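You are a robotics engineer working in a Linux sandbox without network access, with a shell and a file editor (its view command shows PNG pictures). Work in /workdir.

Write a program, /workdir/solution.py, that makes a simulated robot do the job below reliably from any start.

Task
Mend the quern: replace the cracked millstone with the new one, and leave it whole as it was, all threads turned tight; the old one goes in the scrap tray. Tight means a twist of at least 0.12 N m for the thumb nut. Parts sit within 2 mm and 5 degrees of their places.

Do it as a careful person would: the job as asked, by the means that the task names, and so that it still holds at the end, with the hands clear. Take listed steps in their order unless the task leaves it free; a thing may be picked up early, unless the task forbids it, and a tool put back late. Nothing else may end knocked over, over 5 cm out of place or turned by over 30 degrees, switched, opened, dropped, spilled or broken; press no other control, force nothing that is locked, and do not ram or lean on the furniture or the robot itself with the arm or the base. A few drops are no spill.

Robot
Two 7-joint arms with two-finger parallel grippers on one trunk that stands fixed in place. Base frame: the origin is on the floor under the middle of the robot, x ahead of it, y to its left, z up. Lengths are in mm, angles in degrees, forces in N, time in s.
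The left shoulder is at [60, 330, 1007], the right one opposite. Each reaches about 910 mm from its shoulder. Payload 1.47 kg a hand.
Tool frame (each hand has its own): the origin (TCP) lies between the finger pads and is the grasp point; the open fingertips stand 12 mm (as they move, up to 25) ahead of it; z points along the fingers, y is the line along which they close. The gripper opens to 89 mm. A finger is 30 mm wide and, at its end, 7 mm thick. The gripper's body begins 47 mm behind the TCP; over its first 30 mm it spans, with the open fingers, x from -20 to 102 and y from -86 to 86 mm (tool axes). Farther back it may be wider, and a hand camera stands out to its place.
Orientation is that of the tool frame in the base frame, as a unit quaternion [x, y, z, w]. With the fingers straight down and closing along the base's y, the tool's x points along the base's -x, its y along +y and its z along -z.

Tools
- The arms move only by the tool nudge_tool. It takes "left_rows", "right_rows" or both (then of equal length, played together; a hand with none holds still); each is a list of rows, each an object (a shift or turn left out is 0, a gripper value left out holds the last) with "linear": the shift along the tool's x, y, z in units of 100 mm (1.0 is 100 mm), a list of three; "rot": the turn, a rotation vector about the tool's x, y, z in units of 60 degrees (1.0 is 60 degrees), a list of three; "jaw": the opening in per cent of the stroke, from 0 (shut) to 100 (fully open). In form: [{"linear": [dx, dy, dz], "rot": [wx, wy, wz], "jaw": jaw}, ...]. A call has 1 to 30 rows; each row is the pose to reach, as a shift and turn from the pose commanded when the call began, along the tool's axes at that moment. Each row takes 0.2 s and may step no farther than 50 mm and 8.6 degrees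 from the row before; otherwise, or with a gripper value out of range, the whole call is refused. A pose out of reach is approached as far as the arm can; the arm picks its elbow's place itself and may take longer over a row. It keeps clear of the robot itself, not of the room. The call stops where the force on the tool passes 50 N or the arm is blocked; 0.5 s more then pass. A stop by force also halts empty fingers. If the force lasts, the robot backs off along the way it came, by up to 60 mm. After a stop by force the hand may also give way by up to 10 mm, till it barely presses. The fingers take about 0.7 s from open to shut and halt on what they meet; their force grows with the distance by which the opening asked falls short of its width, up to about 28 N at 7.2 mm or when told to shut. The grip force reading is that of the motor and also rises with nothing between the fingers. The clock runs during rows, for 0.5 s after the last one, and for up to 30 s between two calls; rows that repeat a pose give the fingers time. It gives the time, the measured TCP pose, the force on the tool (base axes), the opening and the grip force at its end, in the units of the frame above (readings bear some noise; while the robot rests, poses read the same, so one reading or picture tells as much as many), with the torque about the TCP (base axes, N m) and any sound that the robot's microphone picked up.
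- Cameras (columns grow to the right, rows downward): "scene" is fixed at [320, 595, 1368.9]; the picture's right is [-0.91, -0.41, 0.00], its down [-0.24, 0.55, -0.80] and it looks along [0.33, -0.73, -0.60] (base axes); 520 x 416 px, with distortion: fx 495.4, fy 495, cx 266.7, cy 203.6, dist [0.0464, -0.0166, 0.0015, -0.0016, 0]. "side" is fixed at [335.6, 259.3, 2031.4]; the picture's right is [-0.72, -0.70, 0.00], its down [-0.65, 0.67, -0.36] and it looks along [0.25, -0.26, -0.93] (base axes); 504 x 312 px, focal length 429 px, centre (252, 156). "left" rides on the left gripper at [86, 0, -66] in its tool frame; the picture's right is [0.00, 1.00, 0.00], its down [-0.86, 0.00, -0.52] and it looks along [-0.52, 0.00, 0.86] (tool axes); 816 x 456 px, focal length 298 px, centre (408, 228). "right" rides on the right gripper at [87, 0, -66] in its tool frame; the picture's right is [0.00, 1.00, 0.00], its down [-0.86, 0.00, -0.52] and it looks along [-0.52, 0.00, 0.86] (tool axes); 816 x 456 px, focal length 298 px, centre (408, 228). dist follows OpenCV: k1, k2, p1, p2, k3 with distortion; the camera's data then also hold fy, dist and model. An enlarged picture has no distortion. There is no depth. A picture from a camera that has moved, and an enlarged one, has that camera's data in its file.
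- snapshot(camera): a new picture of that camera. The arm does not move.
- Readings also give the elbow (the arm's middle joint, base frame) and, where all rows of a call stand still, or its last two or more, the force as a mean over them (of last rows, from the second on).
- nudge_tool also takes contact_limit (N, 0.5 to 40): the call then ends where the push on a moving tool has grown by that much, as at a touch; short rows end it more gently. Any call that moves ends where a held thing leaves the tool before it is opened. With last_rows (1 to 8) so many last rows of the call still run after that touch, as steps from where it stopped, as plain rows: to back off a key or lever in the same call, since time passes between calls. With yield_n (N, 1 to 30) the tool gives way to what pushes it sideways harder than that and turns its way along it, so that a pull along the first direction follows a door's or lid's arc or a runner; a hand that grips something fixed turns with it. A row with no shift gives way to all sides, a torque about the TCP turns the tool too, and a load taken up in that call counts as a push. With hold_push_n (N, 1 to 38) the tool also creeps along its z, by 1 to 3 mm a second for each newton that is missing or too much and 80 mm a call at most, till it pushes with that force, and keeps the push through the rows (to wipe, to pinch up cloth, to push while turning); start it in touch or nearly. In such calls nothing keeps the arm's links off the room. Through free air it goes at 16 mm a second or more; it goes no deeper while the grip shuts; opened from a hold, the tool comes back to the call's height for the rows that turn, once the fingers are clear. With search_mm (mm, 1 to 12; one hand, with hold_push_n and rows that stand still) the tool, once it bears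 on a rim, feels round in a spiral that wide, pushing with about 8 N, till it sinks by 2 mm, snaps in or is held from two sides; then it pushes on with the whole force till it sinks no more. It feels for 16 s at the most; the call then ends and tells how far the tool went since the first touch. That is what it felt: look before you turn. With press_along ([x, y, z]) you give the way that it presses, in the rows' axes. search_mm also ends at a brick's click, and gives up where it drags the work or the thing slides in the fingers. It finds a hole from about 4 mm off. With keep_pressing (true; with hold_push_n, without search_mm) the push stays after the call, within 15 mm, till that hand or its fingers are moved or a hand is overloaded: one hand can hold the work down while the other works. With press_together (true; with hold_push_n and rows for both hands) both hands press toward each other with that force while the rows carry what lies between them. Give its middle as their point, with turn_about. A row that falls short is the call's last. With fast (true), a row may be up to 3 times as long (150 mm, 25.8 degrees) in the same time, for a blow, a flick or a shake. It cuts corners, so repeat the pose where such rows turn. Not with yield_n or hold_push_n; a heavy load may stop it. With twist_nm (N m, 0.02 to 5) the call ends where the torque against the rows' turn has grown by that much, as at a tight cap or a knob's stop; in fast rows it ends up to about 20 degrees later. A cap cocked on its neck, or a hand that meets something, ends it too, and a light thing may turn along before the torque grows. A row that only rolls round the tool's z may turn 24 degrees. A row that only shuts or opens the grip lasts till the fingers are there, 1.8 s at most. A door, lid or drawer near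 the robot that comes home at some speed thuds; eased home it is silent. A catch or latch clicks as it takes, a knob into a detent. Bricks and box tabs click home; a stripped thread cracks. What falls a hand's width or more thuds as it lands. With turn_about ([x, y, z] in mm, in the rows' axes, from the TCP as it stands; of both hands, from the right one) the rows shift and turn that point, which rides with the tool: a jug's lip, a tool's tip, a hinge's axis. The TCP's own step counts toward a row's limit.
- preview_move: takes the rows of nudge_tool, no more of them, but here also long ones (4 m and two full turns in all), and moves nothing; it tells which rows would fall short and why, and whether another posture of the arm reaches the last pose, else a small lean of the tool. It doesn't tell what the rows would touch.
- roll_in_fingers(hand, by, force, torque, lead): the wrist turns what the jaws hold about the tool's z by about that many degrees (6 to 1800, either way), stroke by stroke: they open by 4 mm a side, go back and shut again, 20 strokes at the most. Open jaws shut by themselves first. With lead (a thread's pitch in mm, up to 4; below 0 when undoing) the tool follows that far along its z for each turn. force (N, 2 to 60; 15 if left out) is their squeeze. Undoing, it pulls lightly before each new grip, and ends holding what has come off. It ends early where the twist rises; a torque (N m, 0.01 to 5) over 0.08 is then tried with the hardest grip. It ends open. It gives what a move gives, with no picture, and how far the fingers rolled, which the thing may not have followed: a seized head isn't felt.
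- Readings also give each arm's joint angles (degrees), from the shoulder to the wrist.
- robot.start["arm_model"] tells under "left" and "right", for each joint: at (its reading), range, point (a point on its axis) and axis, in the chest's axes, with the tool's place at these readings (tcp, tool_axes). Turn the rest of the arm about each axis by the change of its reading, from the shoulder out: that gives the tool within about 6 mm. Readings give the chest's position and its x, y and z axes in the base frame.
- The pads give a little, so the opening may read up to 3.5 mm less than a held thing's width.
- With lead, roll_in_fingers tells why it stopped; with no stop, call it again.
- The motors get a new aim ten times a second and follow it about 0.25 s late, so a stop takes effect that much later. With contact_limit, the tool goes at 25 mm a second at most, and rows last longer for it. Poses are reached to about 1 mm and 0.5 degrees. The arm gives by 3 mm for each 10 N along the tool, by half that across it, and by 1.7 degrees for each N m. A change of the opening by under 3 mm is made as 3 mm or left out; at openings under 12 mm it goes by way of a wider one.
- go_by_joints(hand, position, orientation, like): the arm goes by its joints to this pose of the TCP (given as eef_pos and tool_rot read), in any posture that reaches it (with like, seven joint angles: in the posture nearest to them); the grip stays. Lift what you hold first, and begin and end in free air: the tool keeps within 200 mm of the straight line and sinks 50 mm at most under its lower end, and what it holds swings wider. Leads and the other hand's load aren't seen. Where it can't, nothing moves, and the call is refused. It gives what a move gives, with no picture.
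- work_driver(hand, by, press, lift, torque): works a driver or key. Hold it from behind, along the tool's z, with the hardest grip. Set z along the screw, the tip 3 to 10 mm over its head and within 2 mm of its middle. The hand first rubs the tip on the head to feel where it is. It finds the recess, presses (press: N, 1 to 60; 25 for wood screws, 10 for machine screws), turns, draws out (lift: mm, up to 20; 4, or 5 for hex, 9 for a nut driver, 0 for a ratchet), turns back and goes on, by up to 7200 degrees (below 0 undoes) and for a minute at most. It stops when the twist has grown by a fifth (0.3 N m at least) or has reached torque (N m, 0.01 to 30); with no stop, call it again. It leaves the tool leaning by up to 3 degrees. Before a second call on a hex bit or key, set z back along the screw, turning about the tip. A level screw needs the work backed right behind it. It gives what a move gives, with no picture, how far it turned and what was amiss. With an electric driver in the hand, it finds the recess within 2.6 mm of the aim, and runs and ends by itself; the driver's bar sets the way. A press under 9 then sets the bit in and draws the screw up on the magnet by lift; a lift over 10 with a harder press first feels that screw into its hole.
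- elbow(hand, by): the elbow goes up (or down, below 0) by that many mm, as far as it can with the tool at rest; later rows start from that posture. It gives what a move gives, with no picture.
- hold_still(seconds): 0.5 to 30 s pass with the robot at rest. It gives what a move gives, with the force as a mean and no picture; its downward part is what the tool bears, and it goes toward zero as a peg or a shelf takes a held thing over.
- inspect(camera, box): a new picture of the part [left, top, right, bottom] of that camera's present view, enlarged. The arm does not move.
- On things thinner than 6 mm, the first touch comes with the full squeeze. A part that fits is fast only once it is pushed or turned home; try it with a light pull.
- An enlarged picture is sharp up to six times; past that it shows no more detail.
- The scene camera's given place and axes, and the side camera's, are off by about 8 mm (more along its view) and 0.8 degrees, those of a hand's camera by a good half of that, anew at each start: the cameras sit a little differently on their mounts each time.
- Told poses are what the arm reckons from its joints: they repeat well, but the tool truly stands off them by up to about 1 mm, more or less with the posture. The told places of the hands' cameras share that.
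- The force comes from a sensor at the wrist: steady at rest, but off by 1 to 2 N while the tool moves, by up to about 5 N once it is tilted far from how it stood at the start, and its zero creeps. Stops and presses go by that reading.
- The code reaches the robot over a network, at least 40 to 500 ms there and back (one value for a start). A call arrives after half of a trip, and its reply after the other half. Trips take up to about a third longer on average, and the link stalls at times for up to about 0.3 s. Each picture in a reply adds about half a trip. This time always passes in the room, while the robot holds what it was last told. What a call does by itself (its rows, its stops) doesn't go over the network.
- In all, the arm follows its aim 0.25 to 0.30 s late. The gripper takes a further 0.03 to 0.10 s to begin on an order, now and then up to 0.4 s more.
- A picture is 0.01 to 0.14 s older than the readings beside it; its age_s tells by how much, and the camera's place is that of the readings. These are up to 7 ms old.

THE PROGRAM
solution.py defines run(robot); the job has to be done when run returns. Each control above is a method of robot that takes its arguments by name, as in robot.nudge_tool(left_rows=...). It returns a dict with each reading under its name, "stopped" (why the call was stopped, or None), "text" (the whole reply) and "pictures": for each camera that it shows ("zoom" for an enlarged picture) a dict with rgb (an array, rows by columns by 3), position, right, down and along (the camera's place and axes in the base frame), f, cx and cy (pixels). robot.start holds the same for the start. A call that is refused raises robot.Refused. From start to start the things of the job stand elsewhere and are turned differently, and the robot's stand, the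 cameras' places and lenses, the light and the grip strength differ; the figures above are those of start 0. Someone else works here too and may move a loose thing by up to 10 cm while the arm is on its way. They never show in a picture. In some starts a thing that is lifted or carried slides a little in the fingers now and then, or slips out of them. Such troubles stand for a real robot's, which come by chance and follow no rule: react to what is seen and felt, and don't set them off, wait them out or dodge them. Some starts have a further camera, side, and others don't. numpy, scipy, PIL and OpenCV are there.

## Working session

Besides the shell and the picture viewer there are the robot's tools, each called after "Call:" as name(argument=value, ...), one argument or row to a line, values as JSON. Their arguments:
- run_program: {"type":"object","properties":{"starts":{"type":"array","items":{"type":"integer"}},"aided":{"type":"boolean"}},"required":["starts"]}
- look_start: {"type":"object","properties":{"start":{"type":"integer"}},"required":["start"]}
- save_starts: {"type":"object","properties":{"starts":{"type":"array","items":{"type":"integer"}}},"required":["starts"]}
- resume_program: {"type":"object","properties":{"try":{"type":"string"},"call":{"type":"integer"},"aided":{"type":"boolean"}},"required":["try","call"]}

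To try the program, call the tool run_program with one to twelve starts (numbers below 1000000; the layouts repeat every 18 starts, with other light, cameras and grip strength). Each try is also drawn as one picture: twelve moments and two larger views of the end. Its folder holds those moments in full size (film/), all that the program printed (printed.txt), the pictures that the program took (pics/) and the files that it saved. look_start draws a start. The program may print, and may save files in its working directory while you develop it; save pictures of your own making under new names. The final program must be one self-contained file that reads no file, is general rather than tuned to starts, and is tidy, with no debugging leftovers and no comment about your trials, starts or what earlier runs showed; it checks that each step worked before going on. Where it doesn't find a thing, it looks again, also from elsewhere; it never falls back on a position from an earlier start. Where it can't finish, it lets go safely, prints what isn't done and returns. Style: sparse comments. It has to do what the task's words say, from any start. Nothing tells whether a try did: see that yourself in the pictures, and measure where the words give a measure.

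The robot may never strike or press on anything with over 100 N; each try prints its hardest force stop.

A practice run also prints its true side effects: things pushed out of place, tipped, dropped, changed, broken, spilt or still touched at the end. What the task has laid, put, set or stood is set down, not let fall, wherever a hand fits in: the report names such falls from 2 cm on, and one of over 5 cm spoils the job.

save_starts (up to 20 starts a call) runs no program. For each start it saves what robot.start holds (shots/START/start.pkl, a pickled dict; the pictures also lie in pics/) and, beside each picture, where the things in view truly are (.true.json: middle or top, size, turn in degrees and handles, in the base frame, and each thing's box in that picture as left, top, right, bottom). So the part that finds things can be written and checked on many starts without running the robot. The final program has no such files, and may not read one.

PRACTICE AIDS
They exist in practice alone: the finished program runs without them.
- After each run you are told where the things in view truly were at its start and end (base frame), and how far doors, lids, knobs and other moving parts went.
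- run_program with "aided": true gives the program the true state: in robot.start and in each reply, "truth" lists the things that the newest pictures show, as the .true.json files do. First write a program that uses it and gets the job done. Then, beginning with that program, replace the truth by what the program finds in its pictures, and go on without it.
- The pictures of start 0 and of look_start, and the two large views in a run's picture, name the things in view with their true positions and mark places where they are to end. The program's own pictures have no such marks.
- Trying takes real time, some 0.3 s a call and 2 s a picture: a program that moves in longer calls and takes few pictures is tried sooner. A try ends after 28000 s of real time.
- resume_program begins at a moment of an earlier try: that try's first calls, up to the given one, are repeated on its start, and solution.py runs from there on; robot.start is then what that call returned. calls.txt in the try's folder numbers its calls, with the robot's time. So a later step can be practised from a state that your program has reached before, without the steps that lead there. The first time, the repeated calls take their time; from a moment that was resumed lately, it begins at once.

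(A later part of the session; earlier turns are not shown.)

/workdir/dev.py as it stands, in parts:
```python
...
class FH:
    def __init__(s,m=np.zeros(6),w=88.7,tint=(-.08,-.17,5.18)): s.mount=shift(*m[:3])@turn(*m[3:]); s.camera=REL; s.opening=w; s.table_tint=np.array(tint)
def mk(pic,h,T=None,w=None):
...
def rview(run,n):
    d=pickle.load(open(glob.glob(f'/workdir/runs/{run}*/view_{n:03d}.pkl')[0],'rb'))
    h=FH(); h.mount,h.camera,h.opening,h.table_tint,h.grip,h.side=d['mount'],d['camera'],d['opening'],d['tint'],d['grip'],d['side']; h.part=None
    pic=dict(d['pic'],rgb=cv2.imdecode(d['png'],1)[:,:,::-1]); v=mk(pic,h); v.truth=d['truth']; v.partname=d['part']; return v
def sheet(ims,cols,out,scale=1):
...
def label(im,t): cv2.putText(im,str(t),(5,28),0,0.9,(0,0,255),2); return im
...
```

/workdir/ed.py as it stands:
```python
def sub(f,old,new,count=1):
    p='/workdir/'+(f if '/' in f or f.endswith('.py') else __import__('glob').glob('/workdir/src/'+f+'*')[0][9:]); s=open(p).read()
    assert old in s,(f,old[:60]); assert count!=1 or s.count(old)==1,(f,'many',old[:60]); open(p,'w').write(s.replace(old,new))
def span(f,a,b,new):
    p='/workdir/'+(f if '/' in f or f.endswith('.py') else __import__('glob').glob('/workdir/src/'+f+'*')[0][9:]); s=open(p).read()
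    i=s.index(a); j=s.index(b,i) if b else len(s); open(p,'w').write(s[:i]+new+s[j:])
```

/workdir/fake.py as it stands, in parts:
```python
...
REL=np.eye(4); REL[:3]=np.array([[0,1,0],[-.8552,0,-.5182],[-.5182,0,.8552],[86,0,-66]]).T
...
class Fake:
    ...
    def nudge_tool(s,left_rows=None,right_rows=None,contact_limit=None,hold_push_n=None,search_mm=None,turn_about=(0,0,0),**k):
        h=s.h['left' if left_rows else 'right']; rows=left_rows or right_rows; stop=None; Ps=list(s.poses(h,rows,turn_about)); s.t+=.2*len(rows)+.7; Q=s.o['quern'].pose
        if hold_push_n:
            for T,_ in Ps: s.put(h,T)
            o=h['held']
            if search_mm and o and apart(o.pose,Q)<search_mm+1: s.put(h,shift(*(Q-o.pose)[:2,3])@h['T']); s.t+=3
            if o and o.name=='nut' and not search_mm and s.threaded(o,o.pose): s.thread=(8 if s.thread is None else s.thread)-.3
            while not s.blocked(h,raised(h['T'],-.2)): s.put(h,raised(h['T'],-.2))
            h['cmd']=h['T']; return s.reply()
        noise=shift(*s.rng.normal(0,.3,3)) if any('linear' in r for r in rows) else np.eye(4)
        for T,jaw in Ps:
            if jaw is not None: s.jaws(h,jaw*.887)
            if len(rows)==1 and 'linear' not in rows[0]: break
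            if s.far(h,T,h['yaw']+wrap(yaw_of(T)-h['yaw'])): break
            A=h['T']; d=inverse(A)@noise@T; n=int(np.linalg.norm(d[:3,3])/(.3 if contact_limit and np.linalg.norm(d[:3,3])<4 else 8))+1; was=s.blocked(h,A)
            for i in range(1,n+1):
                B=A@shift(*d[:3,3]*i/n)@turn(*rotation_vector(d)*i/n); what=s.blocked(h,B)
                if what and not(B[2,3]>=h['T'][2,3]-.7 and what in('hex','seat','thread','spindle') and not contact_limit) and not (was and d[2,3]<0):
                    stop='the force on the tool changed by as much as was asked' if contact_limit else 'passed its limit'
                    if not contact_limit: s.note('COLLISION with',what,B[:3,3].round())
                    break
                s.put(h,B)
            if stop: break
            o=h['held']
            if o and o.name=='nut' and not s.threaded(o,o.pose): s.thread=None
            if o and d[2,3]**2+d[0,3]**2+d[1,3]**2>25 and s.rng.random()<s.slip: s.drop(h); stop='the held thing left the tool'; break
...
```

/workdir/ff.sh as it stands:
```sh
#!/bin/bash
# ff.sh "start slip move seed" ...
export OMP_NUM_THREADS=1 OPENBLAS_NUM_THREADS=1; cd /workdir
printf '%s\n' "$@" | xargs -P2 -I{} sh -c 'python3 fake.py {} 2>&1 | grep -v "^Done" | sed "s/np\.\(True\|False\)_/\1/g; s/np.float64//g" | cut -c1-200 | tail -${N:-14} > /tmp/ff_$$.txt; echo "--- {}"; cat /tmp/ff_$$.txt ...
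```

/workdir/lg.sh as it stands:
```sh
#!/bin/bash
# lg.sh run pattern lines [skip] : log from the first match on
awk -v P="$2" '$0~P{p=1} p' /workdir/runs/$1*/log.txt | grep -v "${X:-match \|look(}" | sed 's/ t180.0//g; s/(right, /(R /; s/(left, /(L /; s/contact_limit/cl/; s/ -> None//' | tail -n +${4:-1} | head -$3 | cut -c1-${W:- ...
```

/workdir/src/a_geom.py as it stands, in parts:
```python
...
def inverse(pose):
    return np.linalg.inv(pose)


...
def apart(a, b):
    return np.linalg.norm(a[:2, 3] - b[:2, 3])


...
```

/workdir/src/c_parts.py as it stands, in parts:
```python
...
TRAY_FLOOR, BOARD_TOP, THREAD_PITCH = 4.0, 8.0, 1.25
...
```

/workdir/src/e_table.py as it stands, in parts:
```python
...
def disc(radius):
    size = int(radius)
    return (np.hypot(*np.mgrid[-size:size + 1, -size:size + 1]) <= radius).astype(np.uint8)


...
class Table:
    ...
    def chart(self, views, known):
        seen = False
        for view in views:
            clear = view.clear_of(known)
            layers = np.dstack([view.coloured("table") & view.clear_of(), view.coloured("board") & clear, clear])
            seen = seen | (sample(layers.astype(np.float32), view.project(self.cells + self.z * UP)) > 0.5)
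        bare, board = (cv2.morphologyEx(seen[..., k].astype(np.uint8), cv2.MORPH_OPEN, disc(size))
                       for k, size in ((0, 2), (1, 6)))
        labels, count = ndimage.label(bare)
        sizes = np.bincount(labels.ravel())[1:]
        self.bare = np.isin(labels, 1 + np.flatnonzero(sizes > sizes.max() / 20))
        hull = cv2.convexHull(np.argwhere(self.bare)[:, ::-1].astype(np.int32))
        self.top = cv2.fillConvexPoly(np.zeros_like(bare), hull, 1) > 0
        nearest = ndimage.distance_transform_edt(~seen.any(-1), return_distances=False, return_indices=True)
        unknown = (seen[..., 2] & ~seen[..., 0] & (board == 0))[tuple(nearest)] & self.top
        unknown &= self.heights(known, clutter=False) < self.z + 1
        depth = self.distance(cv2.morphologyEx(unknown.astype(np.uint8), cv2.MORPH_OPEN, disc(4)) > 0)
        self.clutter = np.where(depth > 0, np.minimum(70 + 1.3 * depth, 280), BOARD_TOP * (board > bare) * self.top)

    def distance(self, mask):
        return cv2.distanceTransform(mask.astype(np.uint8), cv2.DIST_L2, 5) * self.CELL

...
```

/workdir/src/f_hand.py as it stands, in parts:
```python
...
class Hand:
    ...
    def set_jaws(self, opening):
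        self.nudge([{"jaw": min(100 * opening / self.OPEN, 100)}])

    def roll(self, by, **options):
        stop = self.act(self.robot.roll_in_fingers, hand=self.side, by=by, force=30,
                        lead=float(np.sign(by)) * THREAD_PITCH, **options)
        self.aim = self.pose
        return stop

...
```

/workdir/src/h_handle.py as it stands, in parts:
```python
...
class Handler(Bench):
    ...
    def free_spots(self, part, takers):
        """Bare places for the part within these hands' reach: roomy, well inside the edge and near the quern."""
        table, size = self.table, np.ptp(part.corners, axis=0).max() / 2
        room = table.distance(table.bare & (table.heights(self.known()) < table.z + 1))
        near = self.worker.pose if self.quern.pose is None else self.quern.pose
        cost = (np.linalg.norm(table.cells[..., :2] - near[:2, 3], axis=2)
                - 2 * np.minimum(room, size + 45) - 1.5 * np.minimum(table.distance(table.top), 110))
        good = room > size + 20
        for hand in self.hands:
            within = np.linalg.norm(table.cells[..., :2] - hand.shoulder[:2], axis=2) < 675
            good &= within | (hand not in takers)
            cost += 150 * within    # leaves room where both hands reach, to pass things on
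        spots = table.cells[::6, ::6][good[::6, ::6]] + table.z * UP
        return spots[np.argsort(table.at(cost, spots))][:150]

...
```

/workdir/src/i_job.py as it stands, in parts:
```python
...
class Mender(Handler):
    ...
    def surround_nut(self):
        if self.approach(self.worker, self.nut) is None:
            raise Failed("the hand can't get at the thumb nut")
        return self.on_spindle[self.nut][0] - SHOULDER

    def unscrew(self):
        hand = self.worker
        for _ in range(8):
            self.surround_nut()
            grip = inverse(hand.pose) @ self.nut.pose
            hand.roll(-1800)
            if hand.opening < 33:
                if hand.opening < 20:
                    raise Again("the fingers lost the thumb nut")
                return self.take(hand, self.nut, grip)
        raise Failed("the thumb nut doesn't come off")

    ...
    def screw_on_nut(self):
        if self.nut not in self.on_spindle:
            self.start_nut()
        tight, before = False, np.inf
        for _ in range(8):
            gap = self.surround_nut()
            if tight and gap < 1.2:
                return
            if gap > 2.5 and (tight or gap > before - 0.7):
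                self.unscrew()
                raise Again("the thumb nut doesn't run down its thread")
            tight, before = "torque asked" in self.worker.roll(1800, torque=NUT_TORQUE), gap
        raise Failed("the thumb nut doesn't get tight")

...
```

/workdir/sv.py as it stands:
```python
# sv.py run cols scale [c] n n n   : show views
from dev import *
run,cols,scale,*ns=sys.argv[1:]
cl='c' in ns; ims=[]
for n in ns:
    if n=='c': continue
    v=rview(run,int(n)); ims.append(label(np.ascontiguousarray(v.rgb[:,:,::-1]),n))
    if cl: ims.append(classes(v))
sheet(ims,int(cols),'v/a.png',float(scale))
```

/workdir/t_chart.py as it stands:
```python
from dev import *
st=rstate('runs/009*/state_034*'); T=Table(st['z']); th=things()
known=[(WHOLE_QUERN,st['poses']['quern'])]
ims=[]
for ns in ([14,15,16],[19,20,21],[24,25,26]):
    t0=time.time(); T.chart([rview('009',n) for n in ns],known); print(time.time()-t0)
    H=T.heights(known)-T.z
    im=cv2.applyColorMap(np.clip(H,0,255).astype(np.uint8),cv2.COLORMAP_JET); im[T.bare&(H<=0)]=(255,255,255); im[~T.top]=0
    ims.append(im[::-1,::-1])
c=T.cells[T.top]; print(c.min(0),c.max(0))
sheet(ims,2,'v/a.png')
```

```bash
cd /workdir && python3 - <<'EOF'
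from ed import *
span('e','        depth = self.distance(cv2.morph','    def distance','''        unknown = cv2.morphologyEx(unknown.astype(np.uint8), cv2.MORPH_OPEN, disc(4)) > 0
        self.clutter = np.maximum(self.guess_heights(unknown), BOARD_TOP * (board > bare) * self.top)

    def guess_heights(self, mask):
        """Unknown things are taken to rise away from the robot, the higher the bulkier they are."""
        cells = np.cumsum(mask, 0)
        run = self.CELL * (cells - np.maximum.accumulate(cells * ~mask, 0))
        labels, count = ndimage.label(mask)
        bulk = ndimage.maximum(self.distance(mask), labels, np.arange(count + 1))[labels]
        heights = np.minimum(70 + 1.5 * ndimage.maximum_filter1d(run, 29, 1), 50 + 2.5 * bulk)
        return cv2.dilate(np.minimum(heights, 280) * mask, disc(2))

''')
sub('h','''- 1.5 * np.minimum(table.distance(table.top), 110))''','''- 1.5 * np.minimum(table.distance(table.top), 110)
                - 1.5 * np.minimum(table.distance(table.clutter < 50), 160))''')
sub('i','''            self.surround_nut()
            grip = inverse(hand.pose) @ self.nut.pose
            hand.roll(-1800)
''','''            gap = self.surround_nut()
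            grip = inverse(hand.pose) @ self.nut.pose
            hand.roll(-1800)
            if gap > 7:
                hand.set_jaws(0)
''')
sub('fake.py',"(.3 if contact_limit and np.linalg.norm(d[:3,3])<4 else 8)","(.3 if contact_limit and np.linalg.norm(d[:3,3])<4 and d[2,3]>0 else 8)")
sub('fake.py',"what in('hex','seat','thread','spindle') and not contact_limit)","what in('hex','seat','thread','spindle') and (not contact_limit or d[2,3]<0))")
sub('fake.py',"if search_mm and o and apart(o.pose,Q)<search_mm+1:","if o and apart(o.pose,Q)<(search_mm or 1)+1:")
sub('dev.py',"h.part=None\n    pic=","h.part=None\n    pic=") 
sub('dev.py',"s.camera=REL; s.opening=w;","s.camera=REL; s.part=None; s.opening=w;")
EOF
python3 t_chart.py; ./ff.sh 8 15; ./build.sh devsrc/debug.py
```

```text
0.20160293579101562
0.18404603004455566
0.18180584907531738
[ 445. -640.    0.] [1020.  560.    0.]
--- 8
VERDICT 8 OK {'new': True, 'crank': True, 'nut': True, 'old': True, 'yaw': (-0.2), 't': 484}
--- 15
VERDICT 15 OK {'new': True, 'crank': True, 'nut': True, 'old': True, 'yaw': (-0.3), 't': 500}
1554 solution.py
```

Call:
run_program(
  starts=[3,1,8,15,22,29],
  aided=true,
)

```text
start 3: the program ran to its end; ended at 728 s after 1071 calls; force stops 0; side effects: none; picture: runs/010_start3/film.png
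truly, at the start (base frame, mm): spice quern middle [682.0, -50.0, 794.0], turned -94.0 degrees; new millstone middle [610.0, 122.0, 764.0], turned 74.0 degrees; quern crank middle [681.0, -72.0, 851.0], turned -94.0 degrees; thumb nut middle [682.0, -50.0, 851.0], turned -94.0 degrees; cracked millstone middle [682.0, -50.0, 822.0], turned -94.0 degrees; quern scrap top [645.0, -244.0, 744.0], turned -106.0 degrees; quern parts board middle [593.0, 183.0, 744.0], turned -107.0 degrees; scrap tray middle [645.0, -244.0, 753.0], turned -106.0 degrees; cherry jar middle [590.0, -440.0, 777.0], turned -103.0 degrees
truly, at the end (base frame, mm): spice quern middle [682.0, -50.0, 794.0], turned -94.0 degrees; new millstone middle [551.0, -34.0, 756.0], turned 72.0 degrees; quern crank middle [534.0, -171.0, 761.0], turned -94.0 degrees; thumb nut middle [580.0, -109.0, 752.0], turned 37.0 degrees; cracked millstone middle [646.0, -242.0, 760.0], turned -95.0 degrees; quern scrap top [645.0, -244.0, 744.0], turned -106.0 degrees; cherry jar middle [590.0, -440.0, 777.0], turned -103.0 degrees; quern parts board middle [593.0, 183.0, 744.0], turned -107.0 degrees; scrap tray middle [645.0, -244.0, 753.0], turned -106.0 degrees
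Done: take off the thumb nut.
Done: take off the crank.
Done: put the cracked stone in the scrap tray.
Stopped: the new stone can't be got upright. Not done: fit the new stone; fit the crank; screw the thumb nut tight.

start 1: the program ran to its end; ended at 756 s after 215 calls; force stops 0; side effects: none; picture: runs/010_start1/film.png
truly, at the start (base frame, mm): spice quern middle [573.0, 54.0, 794.0], turned -69.0 degrees; new millstone middle [576.0, 294.0, 764.0], turned -165.0 degrees; quern crank middle [581.0, 33.0, 851.0], turned -69.0 degrees; thumb nut middle [573.0, 54.0, 851.0], turned -69.0 degrees; cracked millstone middle [573.0, 54.0, 822.0], turned -69.0 degrees; quern scrap top [580.0, -135.0, 744.0], turned -97.0 degrees; cherry jar middle [540.0, -340.0, 777.0], turned -103.0 degrees; scrap tray middle [580.0, -135.0, 753.0], turned -97.0 degrees; quern parts board middle [633.0, 286.0, 744.0], turned -102.0 degrees
truly, at the end (base frame, mm): spice quern middle [573.0, 54.0, 794.0], turned -69.0 degrees; new millstone middle [573.0, 54.0, 822.0], turned 110.0 degrees; quern crank middle [579.0, 33.0, 851.0], turned -73.0 degrees; thumb nut middle [573.0, 54.0, 851.0], turned -109.0 degrees; cracked millstone middle [580.0, -135.0, 760.0], turned -70.0 degrees; quern scrap top [580.0, -135.0, 744.0], turned -97.0 degrees; cherry jar middle [540.0, -340.0, 777.0], turned -103.0 degrees; quern parts board middle [633.0, 286.0, 744.0], turned -102.0 degrees; scrap tray middle [580.0, -135.0, 753.0], turned -97.0 degrees
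Done: take off the thumb nut.
Done: take off the crank.
Done: put the cracked stone in the scrap tray.
Done: fit the new stone.
Done: fit the crank.
Trying again: the thumb nut sits askew in the fingers.
Done: screw the thumb nut tight.

start 8: the program ran to its end; ended at 838 s after 237 calls; force stops 0; side effects: none; picture: runs/010_start8/film.png
truly, at the start (base frame, mm): spice quern middle [520.0, 13.0, 794.0], turned -109.0 degrees; new millstone middle [497.0, 180.0, 764.0], turned -134.0 degrees; quern crank middle [513.0, -8.0, 851.0], turned -109.0 degrees; thumb nut middle [520.0, 13.0, 851.0], turned -109.0 degrees; cracked millstone middle [520.0, 13.0, 822.0], turned -109.0 degrees; quern scrap top [577.0, -205.0, 744.0], turned -110.0 degrees; quern parts board middle [516.0, 242.0, 744.0], turned -74.0 degrees; scrap tray middle [577.0, -205.0, 753.0], turned -110.0 degrees; cherry jar middle [490.0, -390.0, 777.0], turned -103.0 degrees
truly, at the end (base frame, mm): spice quern middle [520.0, 13.0, 794.0], turned -109.0 degrees; new millstone middle [520.0, 13.0, 822.0], turned -108.0 degrees; quern crank middle [514.0, -7.0, 851.0], turned -107.0 degrees; thumb nut middle [520.0, 13.0, 851.0], turned 132.0 degrees; cracked millstone middle [577.0, -203.0, 760.0], turned -109.0 degrees; quern scrap top [577.0, -205.0, 744.0], turned -110.0 degrees; cherry jar middle [490.0, -390.0, 777.0], turned -103.0 degrees; quern parts board middle [516.0, 242.0, 744.0], turned -74.0 degrees; scrap tray middle [577.0, -205.0, 753.0], turned -110.0 degrees
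Done: take off the thumb nut.
Done: take off the crank.
Done: put the cracked stone in the scrap tray.
Done: fit the new stone.
Trying again: the right hand didn't get where it was sent.
Done: fit the crank.
Trying again: the thumb nut sits askew in the fingers.
Trying again: something lies where the thumb nut was to go.
Trying again: something lies where the thumb nut was to go.
Done: screw the thumb nut tight.

start 15: the program ran to its end; ended at 890 s after 382 calls; force stops 0; side effects: none; picture: runs/010_start15/film.png
truly, at the start (base frame, mm): spice quern middle [501.0, -53.0, 794.0], turned -75.0 degrees; new millstone middle [511.0, 144.0, 764.0], turned -128.0 degrees; quern crank middle [507.0, -74.0, 851.0], turned -75.0 degrees; thumb nut middle [501.0, -53.0, 851.0], turned -75.0 degrees; cracked millstone middle [501.0, -53.0, 822.0], turned -75.0 degrees; quern scrap top [533.0, -224.0, 744.0], turned -81.0 degrees; scrap tray middle [533.0, -224.0, 753.0], turned -81.0 degrees; quern parts board middle [555.0, 166.0, 744.0], turned -98.0 degrees; cherry jar middle [490.0, -440.0, 777.0], turned -103.0 degrees
truly, at the end (base frame, mm): spice quern middle [501.0, -53.0, 794.0], turned -75.0 degrees; new millstone middle [502.0, -53.0, 822.0], turned -76.0 degrees; quern crank middle [508.0, -74.0, 851.0], turned -76.0 degrees; thumb nut middle [504.0, 114.0, 760.0], turned 158.0 degrees; cracked millstone middle [534.0, -224.0, 760.0], turned -56.0 degrees; quern scrap top [533.0, -224.0, 744.0], turned -81.0 degrees; cherry jar middle [490.0, -440.0, 777.0], turned -103.0 degrees; scrap tray middle [533.0, -224.0, 753.0], turned -81.0 degrees; quern parts board middle [554.0, 166.0, 744.0], turned -98.0 degrees
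Trying again: the right hand didn't get where it was sent.
Trying again: the right hand didn't get where it was sent.
Done: take off the thumb nut.
Done: take off the crank.
Done: put the cracked stone in the scrap tray.
Done: fit the new stone.
Done: fit the crank.
Trying again: the thumb nut sits askew in the fingers.
Trying again: the thumb nut sits askew in the fingers.
Trying again: the thumb nut sits askew in the fingers.
Trying again: something lies where the thumb nut was to go.
Trying again: something lies where the thumb nut was to go.
Trying again: something lies where the thumb nut was to go.
Trying again: something lies where the thumb nut was to go.
Trying again: something lies where the thumb nut was to go.
Trying again: something lies where the thumb nut was to go.
Trying again: something lies where the thumb nut was to go.
Stopped: too many things went wrong. Not done: screw the thumb nut tight.

start 22: the program ran to its end; ended at 732 s after 246 calls; force stops 0; side effects: none; picture: runs/010_start22/film.png
truly, at the start (base frame, mm): spice quern middle [581.0, -29.0, 794.0], turned -92.0 degrees; new millstone middle [609.0, 235.0, 764.0], turned 58.0 degrees; quern crank middle [580.0, -50.0, 851.0], turned -92.0 degrees; thumb nut middle [581.0, -29.0, 851.0], turned -92.0 degrees; cracked millstone middle [581.0, -29.0, 822.0], turned -92.0 degrees; quern scrap top [597.0, -218.0, 744.0], turned -87.0 degrees; quern parts board middle [608.0, 198.0, 744.0], turned -103.0 degrees; scrap tray middle [597.0, -218.0, 753.0], turned -87.0 degrees
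truly, at the end (base frame, mm): spice quern middle [581.0, -29.0, 794.0], turned -92.0 degrees; new millstone middle [581.0, -29.0, 822.0], turned 88.0 degrees; quern crank middle [731.0, -321.0, 761.0], turned -86.0 degrees; thumb nut middle [670.0, -109.0, 752.0], turned -71.0 degrees; cracked millstone middle [597.0, -213.0, 760.0], turned -92.0 degrees; quern scrap top [597.0, -218.0, 744.0], turned -87.0 degrees; cherry jar middle [540.0, -440.0, 777.0], turned -103.0 degrees; scrap tray middle [597.0, -218.0, 753.0], turned -87.0 degrees; quern parts board middle [607.0, 198.0, 744.0], turned -103.0 degrees
Trying again: the right hand didn't get where it was sent.
Done: take off the thumb nut.
Done: take off the crank.
Done: put the cracked stone in the scrap tray.
Done: fit the new stone.
Stopped: the crank can't be got upright. Not done: fit the crank; screw the thumb nut tight.

start 29: the program ran to its end; ended at 984 s after 244 calls; force stops 0; side effects: none; picture: runs/010_start29/film.png
truly, at the start (base frame, mm): spice quern middle [512.0, -32.0, 794.0], turned -80.0 degrees; new millstone middle [542.0, 192.0, 764.0], turned -130.0 degrees; quern crank middle [516.0, -53.0, 851.0], turned -80.0 degrees; thumb nut middle [512.0, -32.0, 851.0], turned -80.0 degrees; cracked millstone middle [512.0, -32.0, 822.0], turned -80.0 degrees; quern scrap top [591.0, -251.0, 744.0], turned -94.0 degrees; scrap tray middle [591.0, -251.0, 753.0], turned -94.0 degrees; cherry jar middle [490.0, -440.0, 777.0], turned -103.0 degrees; quern parts board middle [597.0, 189.0, 744.0], turned -95.0 degrees
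truly, at the end (base frame, mm): spice quern middle [512.0, -32.0, 794.0], turned -78.0 degrees; new millstone middle [513.0, -32.0, 822.0], turned 100.0 degrees; quern crank middle [516.0, -54.0, 851.0], turned -80.0 degrees; thumb nut middle [512.0, -32.0, 851.0], turned 14.0 degrees; cracked millstone middle [592.0, -247.0, 760.0], turned -79.0 degrees; quern scrap top [591.0, -251.0, 744.0], turned -94.0 degrees; cherry jar middle [490.0, -440.0, 777.0], turned -103.0 degrees; scrap tray middle [591.0, -251.0, 753.0], turned -94.0 degrees; quern parts board middle [598.0, 189.0, 744.0], turned -95.0 degrees
Trying again: the right hand didn't get where it was sent.
Trying again: the thumb nut doesn't come free.
Trying again: the right hand didn't get where it was sent.
Trying again: the thumb nut doesn't come free.
Trying again: the right hand didn't get where it was sent.
Done: take off the thumb nut.
Done: take off the crank.
Done: put the cracked stone in the scrap tray.
Done: fit the new stone.
Done: fit the crank.
Done: screw the thumb nut tight.
```

```bash
cd /workdir; tail -qn1 runs/010_start*/log.txt; grep -n "preview" runs/010_start3/log.txt | cut -c1-260 | awk 'NR%150==1' | head; X="match \|look(\|preview\|move(\|confirm(\|stop:" ./lg.sh 010_start3 "STEP fit_new" 36
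```

```text
 755.5 #215 END cpu 39 rss 283
 889.9 #382 END cpu 45 rss 282
 732.0 #246 END cpu 40 rss 282
 984.1 #244 END cpu 38 rss 283
 727.7 #1071 END cpu 45 rss 283
 837.5 #237 END cpu 40 rss 281
347: 454.4 #124          preview_move right hand would fall short: row 4, 5, 6 (row 4: the arm would meet the other arm; short by 52.0 mm and 2.0 degrees; no clear posture reaches the last pose from here; it does with the tool turned by [22.0, 21.0, 0.0] degre
543: 492.8 #288          preview_move right hand would fall short: row 4, 5, 6 (row 4: the arm would meet the other arm; short by 62.0 mm and 3.0 degrees; no clear posture reaches the last pose from here; it does with the tool turned by [3.0, -14.0, 3.0] degre
735: 531.3 #452          preview_move right hand would fall short: row 9, 10, 11, 12, 13 (row 9: the arm would meet the other arm; short by 35.0 mm and 21.0 degrees; no clear posture reaches the last pose from here; it does with the tool turned by [13.0, 7.0, 
927: 569.7 #616          preview_move right hand would fall short: row 7, 8, 9, 10 (row 7: the arm would meet the other arm; short by 4.0 mm and 1.0 degrees; another posture of the arm reaches the last pose)
1119: 608.0 #780          preview_move right hand would fall short: row 10, 11, 12, 13, 14, 15 (row 10: the arm would meet the other arm; short by 4.0 mm and 3.0 degrees; no clear posture reaches the last pose from here; it does with the tool turned by [13.0, 
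1349: 683.9 #958          preview_move right hand would fall short: row 10, 11, 12, 13, 14 (row 10: the arm would meet the other arm; short by 7.0 mm and 5.0 degrees; no clear posture reaches the last pose from here; it does with the tool turned by [9.0, 28.0,
 422.8 #109 ==== STEP fit_new_stone [('right', [4.75, -3.33, 1.64, -0.04, -0.23, -0.23]), ('left', [-2.01, 3.42, 0.81, -0.22, 0.09, -0.04])]
 422.8 #109 mount(new stone, -94.47)
 422.8 #109  slide_on(new stone, -94.47)
 422.8 #109   fetch(new stone, right, -94.47)
 422.8 #109    pick(L new stone, True, None)
 422.8 #109     approach(L new stone, True, None)
 422.8 #110      plan_grasp(L new stone, True, None) -> [(609.3 121.5 774.1 y28.8), 58]  
 422.8 #110      travel(L (609.3 121.5 814.1 y28.8), 72)
 431.8 #113       confirm (609.3 121.7 748.9 y73.7 t0.3) T[@432 [610.0, 122.0, 764.0] foot 748.0 y74.0 t0]
 438.8 #115      feel(L (609.3 121.7 774.1 y28.8), 5, step=3) -> 0.00 at (609.9 122.0 773.8 y29.0 t179.8) w72.0 
 438.8 #115      approach -> 58 
 440.5 #116     set_jaws(L 0) at (609.8 122.0 773.9 y28.6 t179.8) w56.0 
 440.5 #116     pick -> True 
 440.5 #116    put_aside(L right)
 440.5 #116     free_spots(new stone, {<<run_path>.Hand object at 0x7f0341856210>, <<run_path>.Hand object a) -> array(39, 3)  
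 440.5 #117     plan_rest(L array(39, 3), -0.02, 28.60) -> [[550.0, -35.0, 739.9], 28.60]  
 440.5 #117     set_down(L [550.0, -35.0, 739.9], 28.60, -0.02)
 440.5 #117      travel(L (550.5 -34.6 779.0 y28.6))
 448.8 #120      measure_grip(view33)
 448.8 #120       measure_grip grip (-0.4 -0.4 -24.9 y44.8 t0.2) sure True part (550.2 -34.4 754.0 y73.4 t0.0) T[@449 [551.0, -34.0, 769.0] foot 753.0
 453.3 #122      feel(L (550.5 -34.6 754.9 y28.6), 2.50) -> 10.96 at (550.2 -34.0 765.9 y28.6 t179.9) w56.0 
 453.3 #122      release(left)
 454.4 #123       set_jaws(L 70.00) at (550.3 -34.1 766.1 y28.6 t179.9) w69.5 
 454.4 #123    pick(R new stone, True, -94.47)
 454.4 #123     approach(R new stone, True, -94.47)
 454.4 #147      plan_grasp(R new stone, True, -94.47)  
 454.4 #147     pick -> False 
 454.4 #147    pick(R new stone, False)
 454.4 #147     approach(R new stone, False, None)
 454.4 #245      plan_grasp(R new stone, False, None)  cpu 1.1
 454.4 #245     pick -> False 
 454.4 #245    pick(L new stone, False)
 454.4 #245     approach(L new stone, False, None)
 454.4 #246      plan_grasp(L new stone, False, None) -> [(550.1 -34.6 766.2 y28.4), 58]  
 454.4 #246      travel(L (550.1 -34.6 806.2 y28.4), 72)
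 476.9 #249       confirm (549.9 -34.2 741.0 y73.4 t0.2) T[@477 [550.0, -34.0, 756.0] foot 740.0 y74.0 t0]
```

```bash
cd /workdir && for s in 8 15 22 29; do echo "== $s"; grep -B4 "!! \(Blocked\|OutOfReach\|Again the thumb nut doesn't come\)" runs/010_start$s/log.txt | grep -v "look(\|match" | sed 's/  */ /g; s/ t180.0//g' | cut -c1-250 | grep -v "^--" | grep "nudge\|stop\|!!\|travel" | head -14; done
```

```text
== 8
 516.5 #144 travel(right, (520.1 13.4 900.0 y-106.8), 88.70)
 517.5 #145 !! OutOfReach the right hand didn't get where it was sent
== 15
 92.7 #32 travel(right, (390.0 116.1 1050.3 y-10.0 t170.0), 88.70)
 96.7 #33 nudge_tool right hand out of reach, approached as far as the arm can: row 14 (row 14: joint 1 at its end (1 is at the shoulder); short by 18.0 mm and 0.0 degrees)
 96.7 #33 !! OutOfReach the right hand didn't get where it was sent
 108.9 #40 travel(right, (510.0 142.5 850.3 y-30.0), 88.70)
 115.6 #41 nudge_tool right hand out of reach, approached as far as the arm can: row 14 (row 14: joint 1 at its end (1 is at the shoulder); short by 26.0 mm and 6.0 degrees)
 115.6 #41 !! OutOfReach the right hand didn't get where it was sent
 115.6 #42 travel(right, (510.0 142.5 850.3 y-120.0), 88.70)
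 117.2 #43 nudge_tool right hand out of reach, approached as far as the arm can: row 3 (row 3: joint 1 at its end (1 is at the shoulder); short by 5.0 mm and 6.0 degrees)
 117.2 #43 !! OutOfReach the right hand didn't get where it was sent
 197.7 #51 travel(right, (501.2 -53.7 913.5 y-30.6), 41)
 210.9 #55 nudge_tool right hand out of reach, approached as far as the arm can: row 12 (row 12: joint 1, 7 at its end (1 is at the shoulder); short by 1.0 mm and 8.0 degrees)
 210.9 #55 !! OutOfReach the right hand didn't get where it was sent
 329.1 #69 travel(right, (624.7 -49.9 787.8 y-31.8))
 342.3 #73 nudge_tool right hand out of reach, approached as far as the arm can: row 12 (row 12: joint 1, 7 at its end (1 is at the shoulder); short by 2.0 mm and 4.0 degrees)
== 22
 310.1 #60 travel(right, (581.2 -27.2 915.5 y-27.0), 41)
 325.0 #64 nudge_tool right hand out of reach, approached as far as the arm can: row 11 (row 11: joint 1, 7 at its end (1 is at the shoulder); short by 1.0 mm and 8.0 degrees)
 325.0 #64 !! OutOfReach the right hand didn't get where it was sent
== 29
 98.1 #32 travel(right, (390.0 138.6 1049.9 y-10.0 t170.0), 88.70)
 102.3 #33 nudge_tool right hand out of reach, approached as far as the arm can: row 13 (row 13: joint 1 at its end (1 is at the shoulder); short by 7.0 mm and 0.0 degrees)
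 102.3 #33 !! OutOfReach the right hand didn't get where it was sent
 218.9 #53 travel(right, (512.5 -31.4 913.5 y-34.9), 41)
 232.9 #57 nudge_tool right hand out of reach, approached as far as the arm can: row 12 (row 12: joint 1, 7 at its end (1 is at the shoulder); short by 2.0 mm and 9.0 degrees)
 232.9 #57 !! OutOfReach the right hand didn't get where it was sent
 458.4 #80 stop: stopped in row 3 (right hand): the force on the tool changed by as much as was asked; the commanded pose now l
 459.8 #81 !! Again the thumb nut doesn't come free
 459.8 #82 travel(right, (512.7 -31.0 923.0 y-30.7), 42)
 474.0 #86 nudge_tool right hand out of reach, approached as far as the arm can: row 13 (row 13: joint 1, 7 at its end (1 is at the shoulder); short by 2.0 mm and 9.0 degrees)
 474.0 #86 !! OutOfReach the right hand didn't get where it was sent
 486.7 #94 stop: stopped in row 4 (right hand): the force on the tool changed by as much as was asked; the commanded pose now l
 487.9 #95 !! Again the thumb nut doesn't come free
 541.0 #104 travel(right, (609.6 -110.1 787.8 y85.2 t179.9))
```

```bash
cd /workdir && W=170 ./lg.sh 010_start22 "STEP take_off_nut" 30 6 | grep -v "confirm(\|surround\|approach"; W=200 ./lg.sh 010_start8 " 516.5" 4
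```

```text
 142.8 #46      plan_grasp(R thumb nut, True, None) -> [(581.9 -27.4 873.5 y-47.4), 27]  
 142.8 #46      travel(R (581.9 -27.4 913.5 y-47.4), 41)
 150.7 #47       move(L [(400.0 360.0 1060.7 y30.0) of 15], 37, None) -> False at (399.0 360.3 1060.4 y30.0 t179.8) w89.0 
 155.4 #48       move(R [(581.9 -27.4 913.5 y-47.4) of 15], 37, 41) -> False at (582.2 -27.5 912.4 y-47.3 t179.7) w40.6 
 155.4 #49       confirm (581.3 -27.3 740.7 y-92.4 t0.1) T[@155 [581.0, -29.0, 794.0] foot 740.0 y-92.0 t0]
 155.4 #49       confirm (581.2 -27.3 839.3 y-92.6 t0.0) T[@155 [581.0, -29.0, 851.0] foot 839.0 y-92.0 t0]
 157.9 #50      move(R [(581.2 -27.3 913.2 y-47.4)], opening=41) -> False at (581.1 -27.9 912.8 y-47.3 t179.8) w40.6 
 162.1 #51       move(R [(581.2 -27.3 873.1 y-47.4)], 3, cl=5) -> False at (581.1 -27.1 872.8 y-47.3 t179.8) w40.6 
 162.1 #51      feel(R (581.2 -27.3 873.1 y-47.4), 5, step=3) -> 0.00 at (581.1 -27.1 872.8 y-47.3 t179.8) w40.6 
 232.6 #52        roll_in_fingers fingers rolled: -800.0
 232.6 #52    roll(R -1800) ->  at (580.7 -27.9 876.3 y32.8 t179.5) w41.3 
 232.6 #53      plan_grasp(R thumb nut, True, None) -> [(581.2 -27.3 873.1 y-47.6), 27]  
 232.6 #53      travel(R (581.2 -27.3 913.1 y-47.6), 41)
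 234.9 #54       move(R [(580.7 -27.9 906.9 y32.8 t179.5)]) -> False at (580.9 -27.7 906.6 y32.8 t179.5) w41.3 
 239.0 #55       move(R [(581.2 -27.3 913.1 y-47.6) of 14], 37, 41) -> False at (581.2 -27.2 913.4 y-47.6 t179.7) w41.3 
 239.0 #56       confirm (581.2 -27.0 740.6 y-92.4 t0.1) T[@239 [581.0, -29.0, 794.0] foot 740.0 y-92.0 t0]
 239.0 #56       confirm (581.2 -27.2 841.7 y-72.0 t0.1) T[@239 [581.0, -29.0, 854.0] foot 842.0 y-12.0 t0]
 241.5 #57      move(R [(581.2 -27.2 913.2 y-47.6)], opening=41) -> False at (581.2 -27.2 913.3 y-47.6 t179.7) w41.3 
 245.3 #58       move(R [(581.2 -27.2 875.5 y-47.6)], 3, cl=5) -> False at (581.5 -27.2 875.0 y-47.6 t179.7) w41.3 
 245.3 #58      feel(R (581.2 -27.2 875.5 y-47.6), 5, step=3) -> 0.00 at (581.5 -27.2 875.0 y-47.6 t179.7) w41.3 
 516.5 #144    set_jaws(R 48.00) at (520.5 13.6 854.5 y-106.8) w48.5 
 516.5 #144  look_down_at(crank)
 516.5 #144   travel(R (520.1 13.4 900.0 y-106.8), 88.70)
 517.5 #145     !! OutOfReach the right hand didn't get where it was sent
```

```bash
cd /workdir && W=170 ./lg.sh 010_start22 " 310.1 " 9 | grep -v "confirm(\|surround\|approach(" ;  X="zzz" W=220 ./lg.sh 010_start8 " 516.5 #144" 2 4; grep -A3 "^14[45] " runs/010_start8/calls.txt | head -4; grep -h "fingers rolled" runs/010_start*/log.txt | awk '{printf "%s ",$NF}'
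```

```text
 310.1 #59        roll_in_fingers fingers rolled: -810.0
 310.1 #59    roll(R -1800) ->  at (580.8 -27.8 878.1 y42.7 t179.4) w41.6 
 310.1 #60      plan_grasp(R thumb nut, True, None) -> [(581.2 -27.2 875.5 y-27.0), 27]  
 310.1 #60      travel(R (581.2 -27.2 915.5 y-27.0), 41)
 312.4 #61       move(R [(580.8 -27.8 899.7 y42.7 t179.4)]) -> False at (580.7 -27.4 899.6 y42.8 t179.4) w41.6 
 325.0 #64           nudge_tool right hand out of reach, approached as far as the arm can: row 11 (row 11: joint 1, 7 at its end (1 is at the shoulder); short by 1.0 mm a
 325.0 #64        !! OutOfReach the right hand didn't get where it was sent
 517.5 #145     !! OutOfReach the right hand didn't get where it was sent
 517.5 #145 mount(crank, -108.55)
144 516.5 s nudge_tool
145 517.5 s nudge_tool
146 518.6 s nudge_tool
147 520.6 s nudge_tool
-761.0 -950.0 -600.0 950.0 930.0 11.0 -810.0 -1030.0 -440.0 -800.0 -810.0 -670.0 -801.0 -1030.0 -442.0 -650.0 -491.0 910.0 910.0 86.0 -771.0 -780.0 -780.0 -851.0 -980.0 -460.0 950.0 930.0 11.0 
```

```bash
cd /workdir && for s in 1 8 15 29; do echo "== $s"; grep -h "measure_grip ->" -B1 runs/010_start$s/log.txt | grep -v "^--" | sed 's/  */ /g; s/measure_grip -> None//; s/ foot / /' | paste - - | awk '{$1="";$2="";$3="";print}' | sed 's/\] ([^)]*)/]/; s/[0-9.]* #[0-9]* //' | cut -c1-170 | tail -n +4 | head -8; done
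```

```text
== 1
   [view33] 0.72 grip (0.5 0.0 -25.3 y-104.9 t0.2) sure True part (574.8 53.5 862.0 y-69.4 t0.2) T[@446 [575.0, 53.0, 876.0] 860.0 y111.0 t0]
   [view37] 0.83 grip (1.2 0.6 -26.6 y-0.2 t0.2) sure True part (574.4 53.6 860.9 y-69.1 t0.3) T[@485 [581.0, 34.0, 881.0] 860.0 y-69.0 t0]
   [view40] 0.56 grip (-0.9 -0.3 -27.6 y134.5 t21.8) sure True part (572.6 53.9 867.2 y114.5 t21.5) T[@515 [574.0, 54.0, 872.0] 860.0 y-125.0 t0]
   [view41] 0.65 grip (-0.5 0.1 -24.6 y138.1 t32.6) sure True part (652.2 -38.8 762.6 y28.1 t32.3) T[@521 [652.0, -41.0, 764.0] 752.0 y145.0 t1]
   [view45] 0.73 grip (1.1 0.8 -34.8 y109.5 t0.5) sure True part (574.2 53.3 861.0 y89.5 t0.0) T[@556 [574.0, 53.0, 871.0] 859.0 y-122.0 t1]
   [view46] 0.74 grip (1.0 0.8 -34.7 y109.7 t0.5) sure True part (573.0 54.3 861.8 y99.6 t0.0) T[@558 [573.0, 54.0, 872.0] 860.0 y-112.0 t1]
== 8
   [view31] 0.77 grip (0.4 0.5 -25.2 y149.7 t0.2) sure True part (519.4 13.9 860.1 y71.3 t0.0) T[@461 [519.0, 13.0, 876.0] 860.0 y-108.0 t0]
   [view35] 0.84 grip (0.2 0.4 -26.5 y-0.2 t0.2) sure True part (520.4 14.2 860.0 y-108.9 t0.0) T[@491 [513.0, -7.0, 881.0] 860.0 y-109.0 t0]
   [view38] 0.61 grip (1.9 -0.3 -29.8 y160.4 t23.2) sure True part (521.6 13.0 864.8 y140.4 t22.9) T[@537 [521.0, 14.0, 872.0] 860.0 y145.0 t1]
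   [view39] 0.60 grip (-3.0 0.3 -25.3 y161.1 t26.5) sure True part (461.8 -212.7 760.2 y29.1 t3.5) T[@544 [459.0, -217.0, 761.0] 744.0 y34.0 t23]
   [view43] 0.62 grip (-3.1 0.3 -25.3 y161.6 t26.5) sure True part (458.1 -217.1 757.6 y30.2 t16.4) T[@576 [455.0, -221.0, 760.0] 745.0 y35.0 t10]
   [view47] 0.61 grip (1.8 -0.0 -26.5 y160.5 t33.5) sure True part (455.0 -220.2 755.7 y28.6 t23.5) T[@608 [455.0, -221.0, 760.0] 745.0 y35.0 t10]
   [view51] 0.77 grip (1.0 0.4 -33.9 y149.7 t0.4) sure True part (520.5 14.0 859.6 y129.8 t0.4) T[@640 [520.0, 13.0, 872.0] 860.0 y130.0 t0]
== 15
   [view31] 0.77 grip (4.4 -1.1 -27.0 y121.5 t19.9) sure True part (654.8 -334.4 754.2 y52.4 t0.0) T[@443 [655.0, -334.0, 770.0] 754.0 y-128.0 t0]
   [view33] 0.74 grip (-0.3 -1.0 -24.9 y164.7 t0.3) sure True part (501.1 -53.2 860.7 y103.6 t0.3) T[@469 [501.0, -52.0, 876.0] 860.0 y-76.0 t0]
   [view37] 0.85 grip (-0.4 -1.0 -26.1 y-0.2 t0.1) sure True part (502.3 -54.7 860.3 y-76.0 t0.5) T[@502 [507.0, -75.0, 882.0] 860.0 y-76.0 t0]
   [view40] 0.51 grip (-0.4 -0.3 -28.7 y122.2 t24.0) sure True part (501.7 -53.1 865.1 y102.2 t24.0) T[@531 [501.0, -53.0, 871.0] 859.0 y130.0 t0]
   [view41] 0.53 grip (1.5 -0.8 -31.3 y120.3 t24.0) sure True part (615.0 -70.6 757.0 y70.3 t23.9) T[@536 [613.0, -68.0, 766.0] 754.0 y100.0 t0]
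   [view45] 0.50 grip (0.4 -0.2 -28.5 y154.0 t23.5) sure True part (501.1 -53.4 865.6 y133.9 t23.2) T[@568 [501.0, -53.0, 872.0] 860.0 y-140.0 t1]
   [view46] 0.53 grip (1.8 -0.6 -30.4 y150.2 t23.5) sure True part (614.6 -70.0 757.5 y100.1 t23.2) T[@573 [613.0, -68.0, 766.0] 754.0 y-170.0 t1]
   [view50] 0.51 grip (0.9 -1.0 -30.7 y59.0 t24.2) sure True part (501.4 -54.7 864.0 y38.9 t23.3) T[@604 [500.0, -53.0, 872.0] 860.0 y-139.0 t1]
== 29
   [view34] 0.78 grip (-1.0 0.0 -31.6 y165.5 t14.8) sure True part (640.2 25.0 749.2 y90.5 t0.0) T[@666 [640.0, 25.0, 765.0] 749.0 y90.0 t0]
   [view36] 0.77 grip (0.3 0.1 -25.2 y180.0 t0.1) sure True part (512.9 -31.2 859.6 y100.6 t0.5) T[@690 [512.0, -32.0, 876.0] 859.0 y101.0 t0]
   [view40] 0.78 grip (3.0 0.2 -26.0 y-1.1 t0.4) sure True part (513.7 -33.0 858.5 y-80.5 t0.0) T[@740 [517.0, -54.0, 880.0] 857.0 y-81.0 t2]
   [view43] 0.79 grip (1.6 0.2 -34.3 y177.7 t0.3) sure True part (514.1 -31.0 859.3 y157.7 t0.1) T[@776 [514.0, -31.0, 871.0] 859.0 y8.0 t1]
```

```bash
cd /workdir && grep "roll(\|surround_nut ->\|roll_in\|!!\|set_jaws\|thumb.*T\[\|839\|84[0-9]\.. y.*T\[" runs/010_start29/log.txt | awk '$1>150 && $1<545' | sed 's/  */ /g' | cut -c1-150; python3 sv.py 010_start1 2 0.6 40 45
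```

```text
 218.9 #52 roll_in_fingers fingers rolled: -801.0
 218.9 #52 roll(right, -1800) -> at (512.7 -31.4 876.5 y46.4 t179.5) w41.2 
 232.9 #57 !! OutOfReach the right hand didn't get where it was sent
 236.0 #60 confirm -> None (513.1 -31.8 842.2 y-58.6 t0.2) T[@236 [512.0, -32.0, 854.0] foot 842.0 y2.0 t0]
 241.8 #62 surround_nut -> 3.28 
 309.6 #63 roll_in_fingers fingers rolled: -1030.0
 309.6 #63 roll(right, -1800) -> at (512.3 -32.0 880.9 y35.2 t179.0) w41.5 
 314.9 #67 confirm -> None (512.6 -31.1 845.9 y-48.0 t0.2) T[@315 [512.0, -32.0, 857.0] foot 845.0 y-48.0 t0]
 320.6 #69 surround_nut -> 6.94 
 373.9 #70 roll_in_fingers fingers rolled: -442.0
 373.9 #70 roll(right, -1800) -> it turns too hard, or the strokes slip, at about 0.49 N m at (512.2 -32.2 881.8 y-69.6 t179.7) w41.5 
 377.7 #74 confirm -> None (512.6 -31.1 847.2 y-28.7 t0.3) T[@378 [512.0, -32.0, 859.0] foot 847.0 y31.0 t0]
 383.5 #76 surround_nut -> 8.27 
 454.7 #77 roll_in_fingers fingers rolled: -650.0
 454.7 #77 roll(right, -1800) -> at (512.3 -31.7 883.2 y54.9 t179.7) w41.5 
 456.5 #78 set_jaws(right, 0) -> None at (512.3 -31.7 883.2 y54.9 t179.7) w27.1 
 459.8 #81 set_jaws(right, 41.10) -> None at (512.3 -31.8 883.0 y54.9 t179.7) w41.2 
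 459.8 #81 !! Again the thumb nut doesn't come free
 474.0 #86 !! OutOfReach the right hand didn't get where it was sent
 477.4 #89 confirm -> None (512.9 -32.8 849.2 y89.3 t0.9) T[@477 [512.0, -32.0, 859.0] foot 847.0 y-167.0 t0]
 484.8 #92 set_jaws(right, 0) -> None at (512.3 -32.7 883.2 y89.4 t179.9) w27.1 
 487.9 #95 set_jaws(right, 41.10) -> None at (512.2 -32.8 883.5 y89.4 t179.9) w41.2 
 487.9 #95 !! Again the thumb nut doesn't come free
 491.7 #99 confirm -> None (512.9 -31.6 846.9 y103.0 t0.2) T[@492 [512.0, -32.0, 859.0] foot 847.0 y-167.0 t0]
 497.8 #101 surround_nut -> 8.02 
 539.9 #102 roll_in_fingers fingers rolled: -491.0
 539.9 #102 roll(right, -1800) -> it has come off its thread and is still held at (512.9 -32.5 887.7 y45.2 t179.8) w27.1 
 541.0 #103 set_jaws(right, 0) -> None at (512.9 -32.5 887.7 y45.2 t179.8) w27.1 
```

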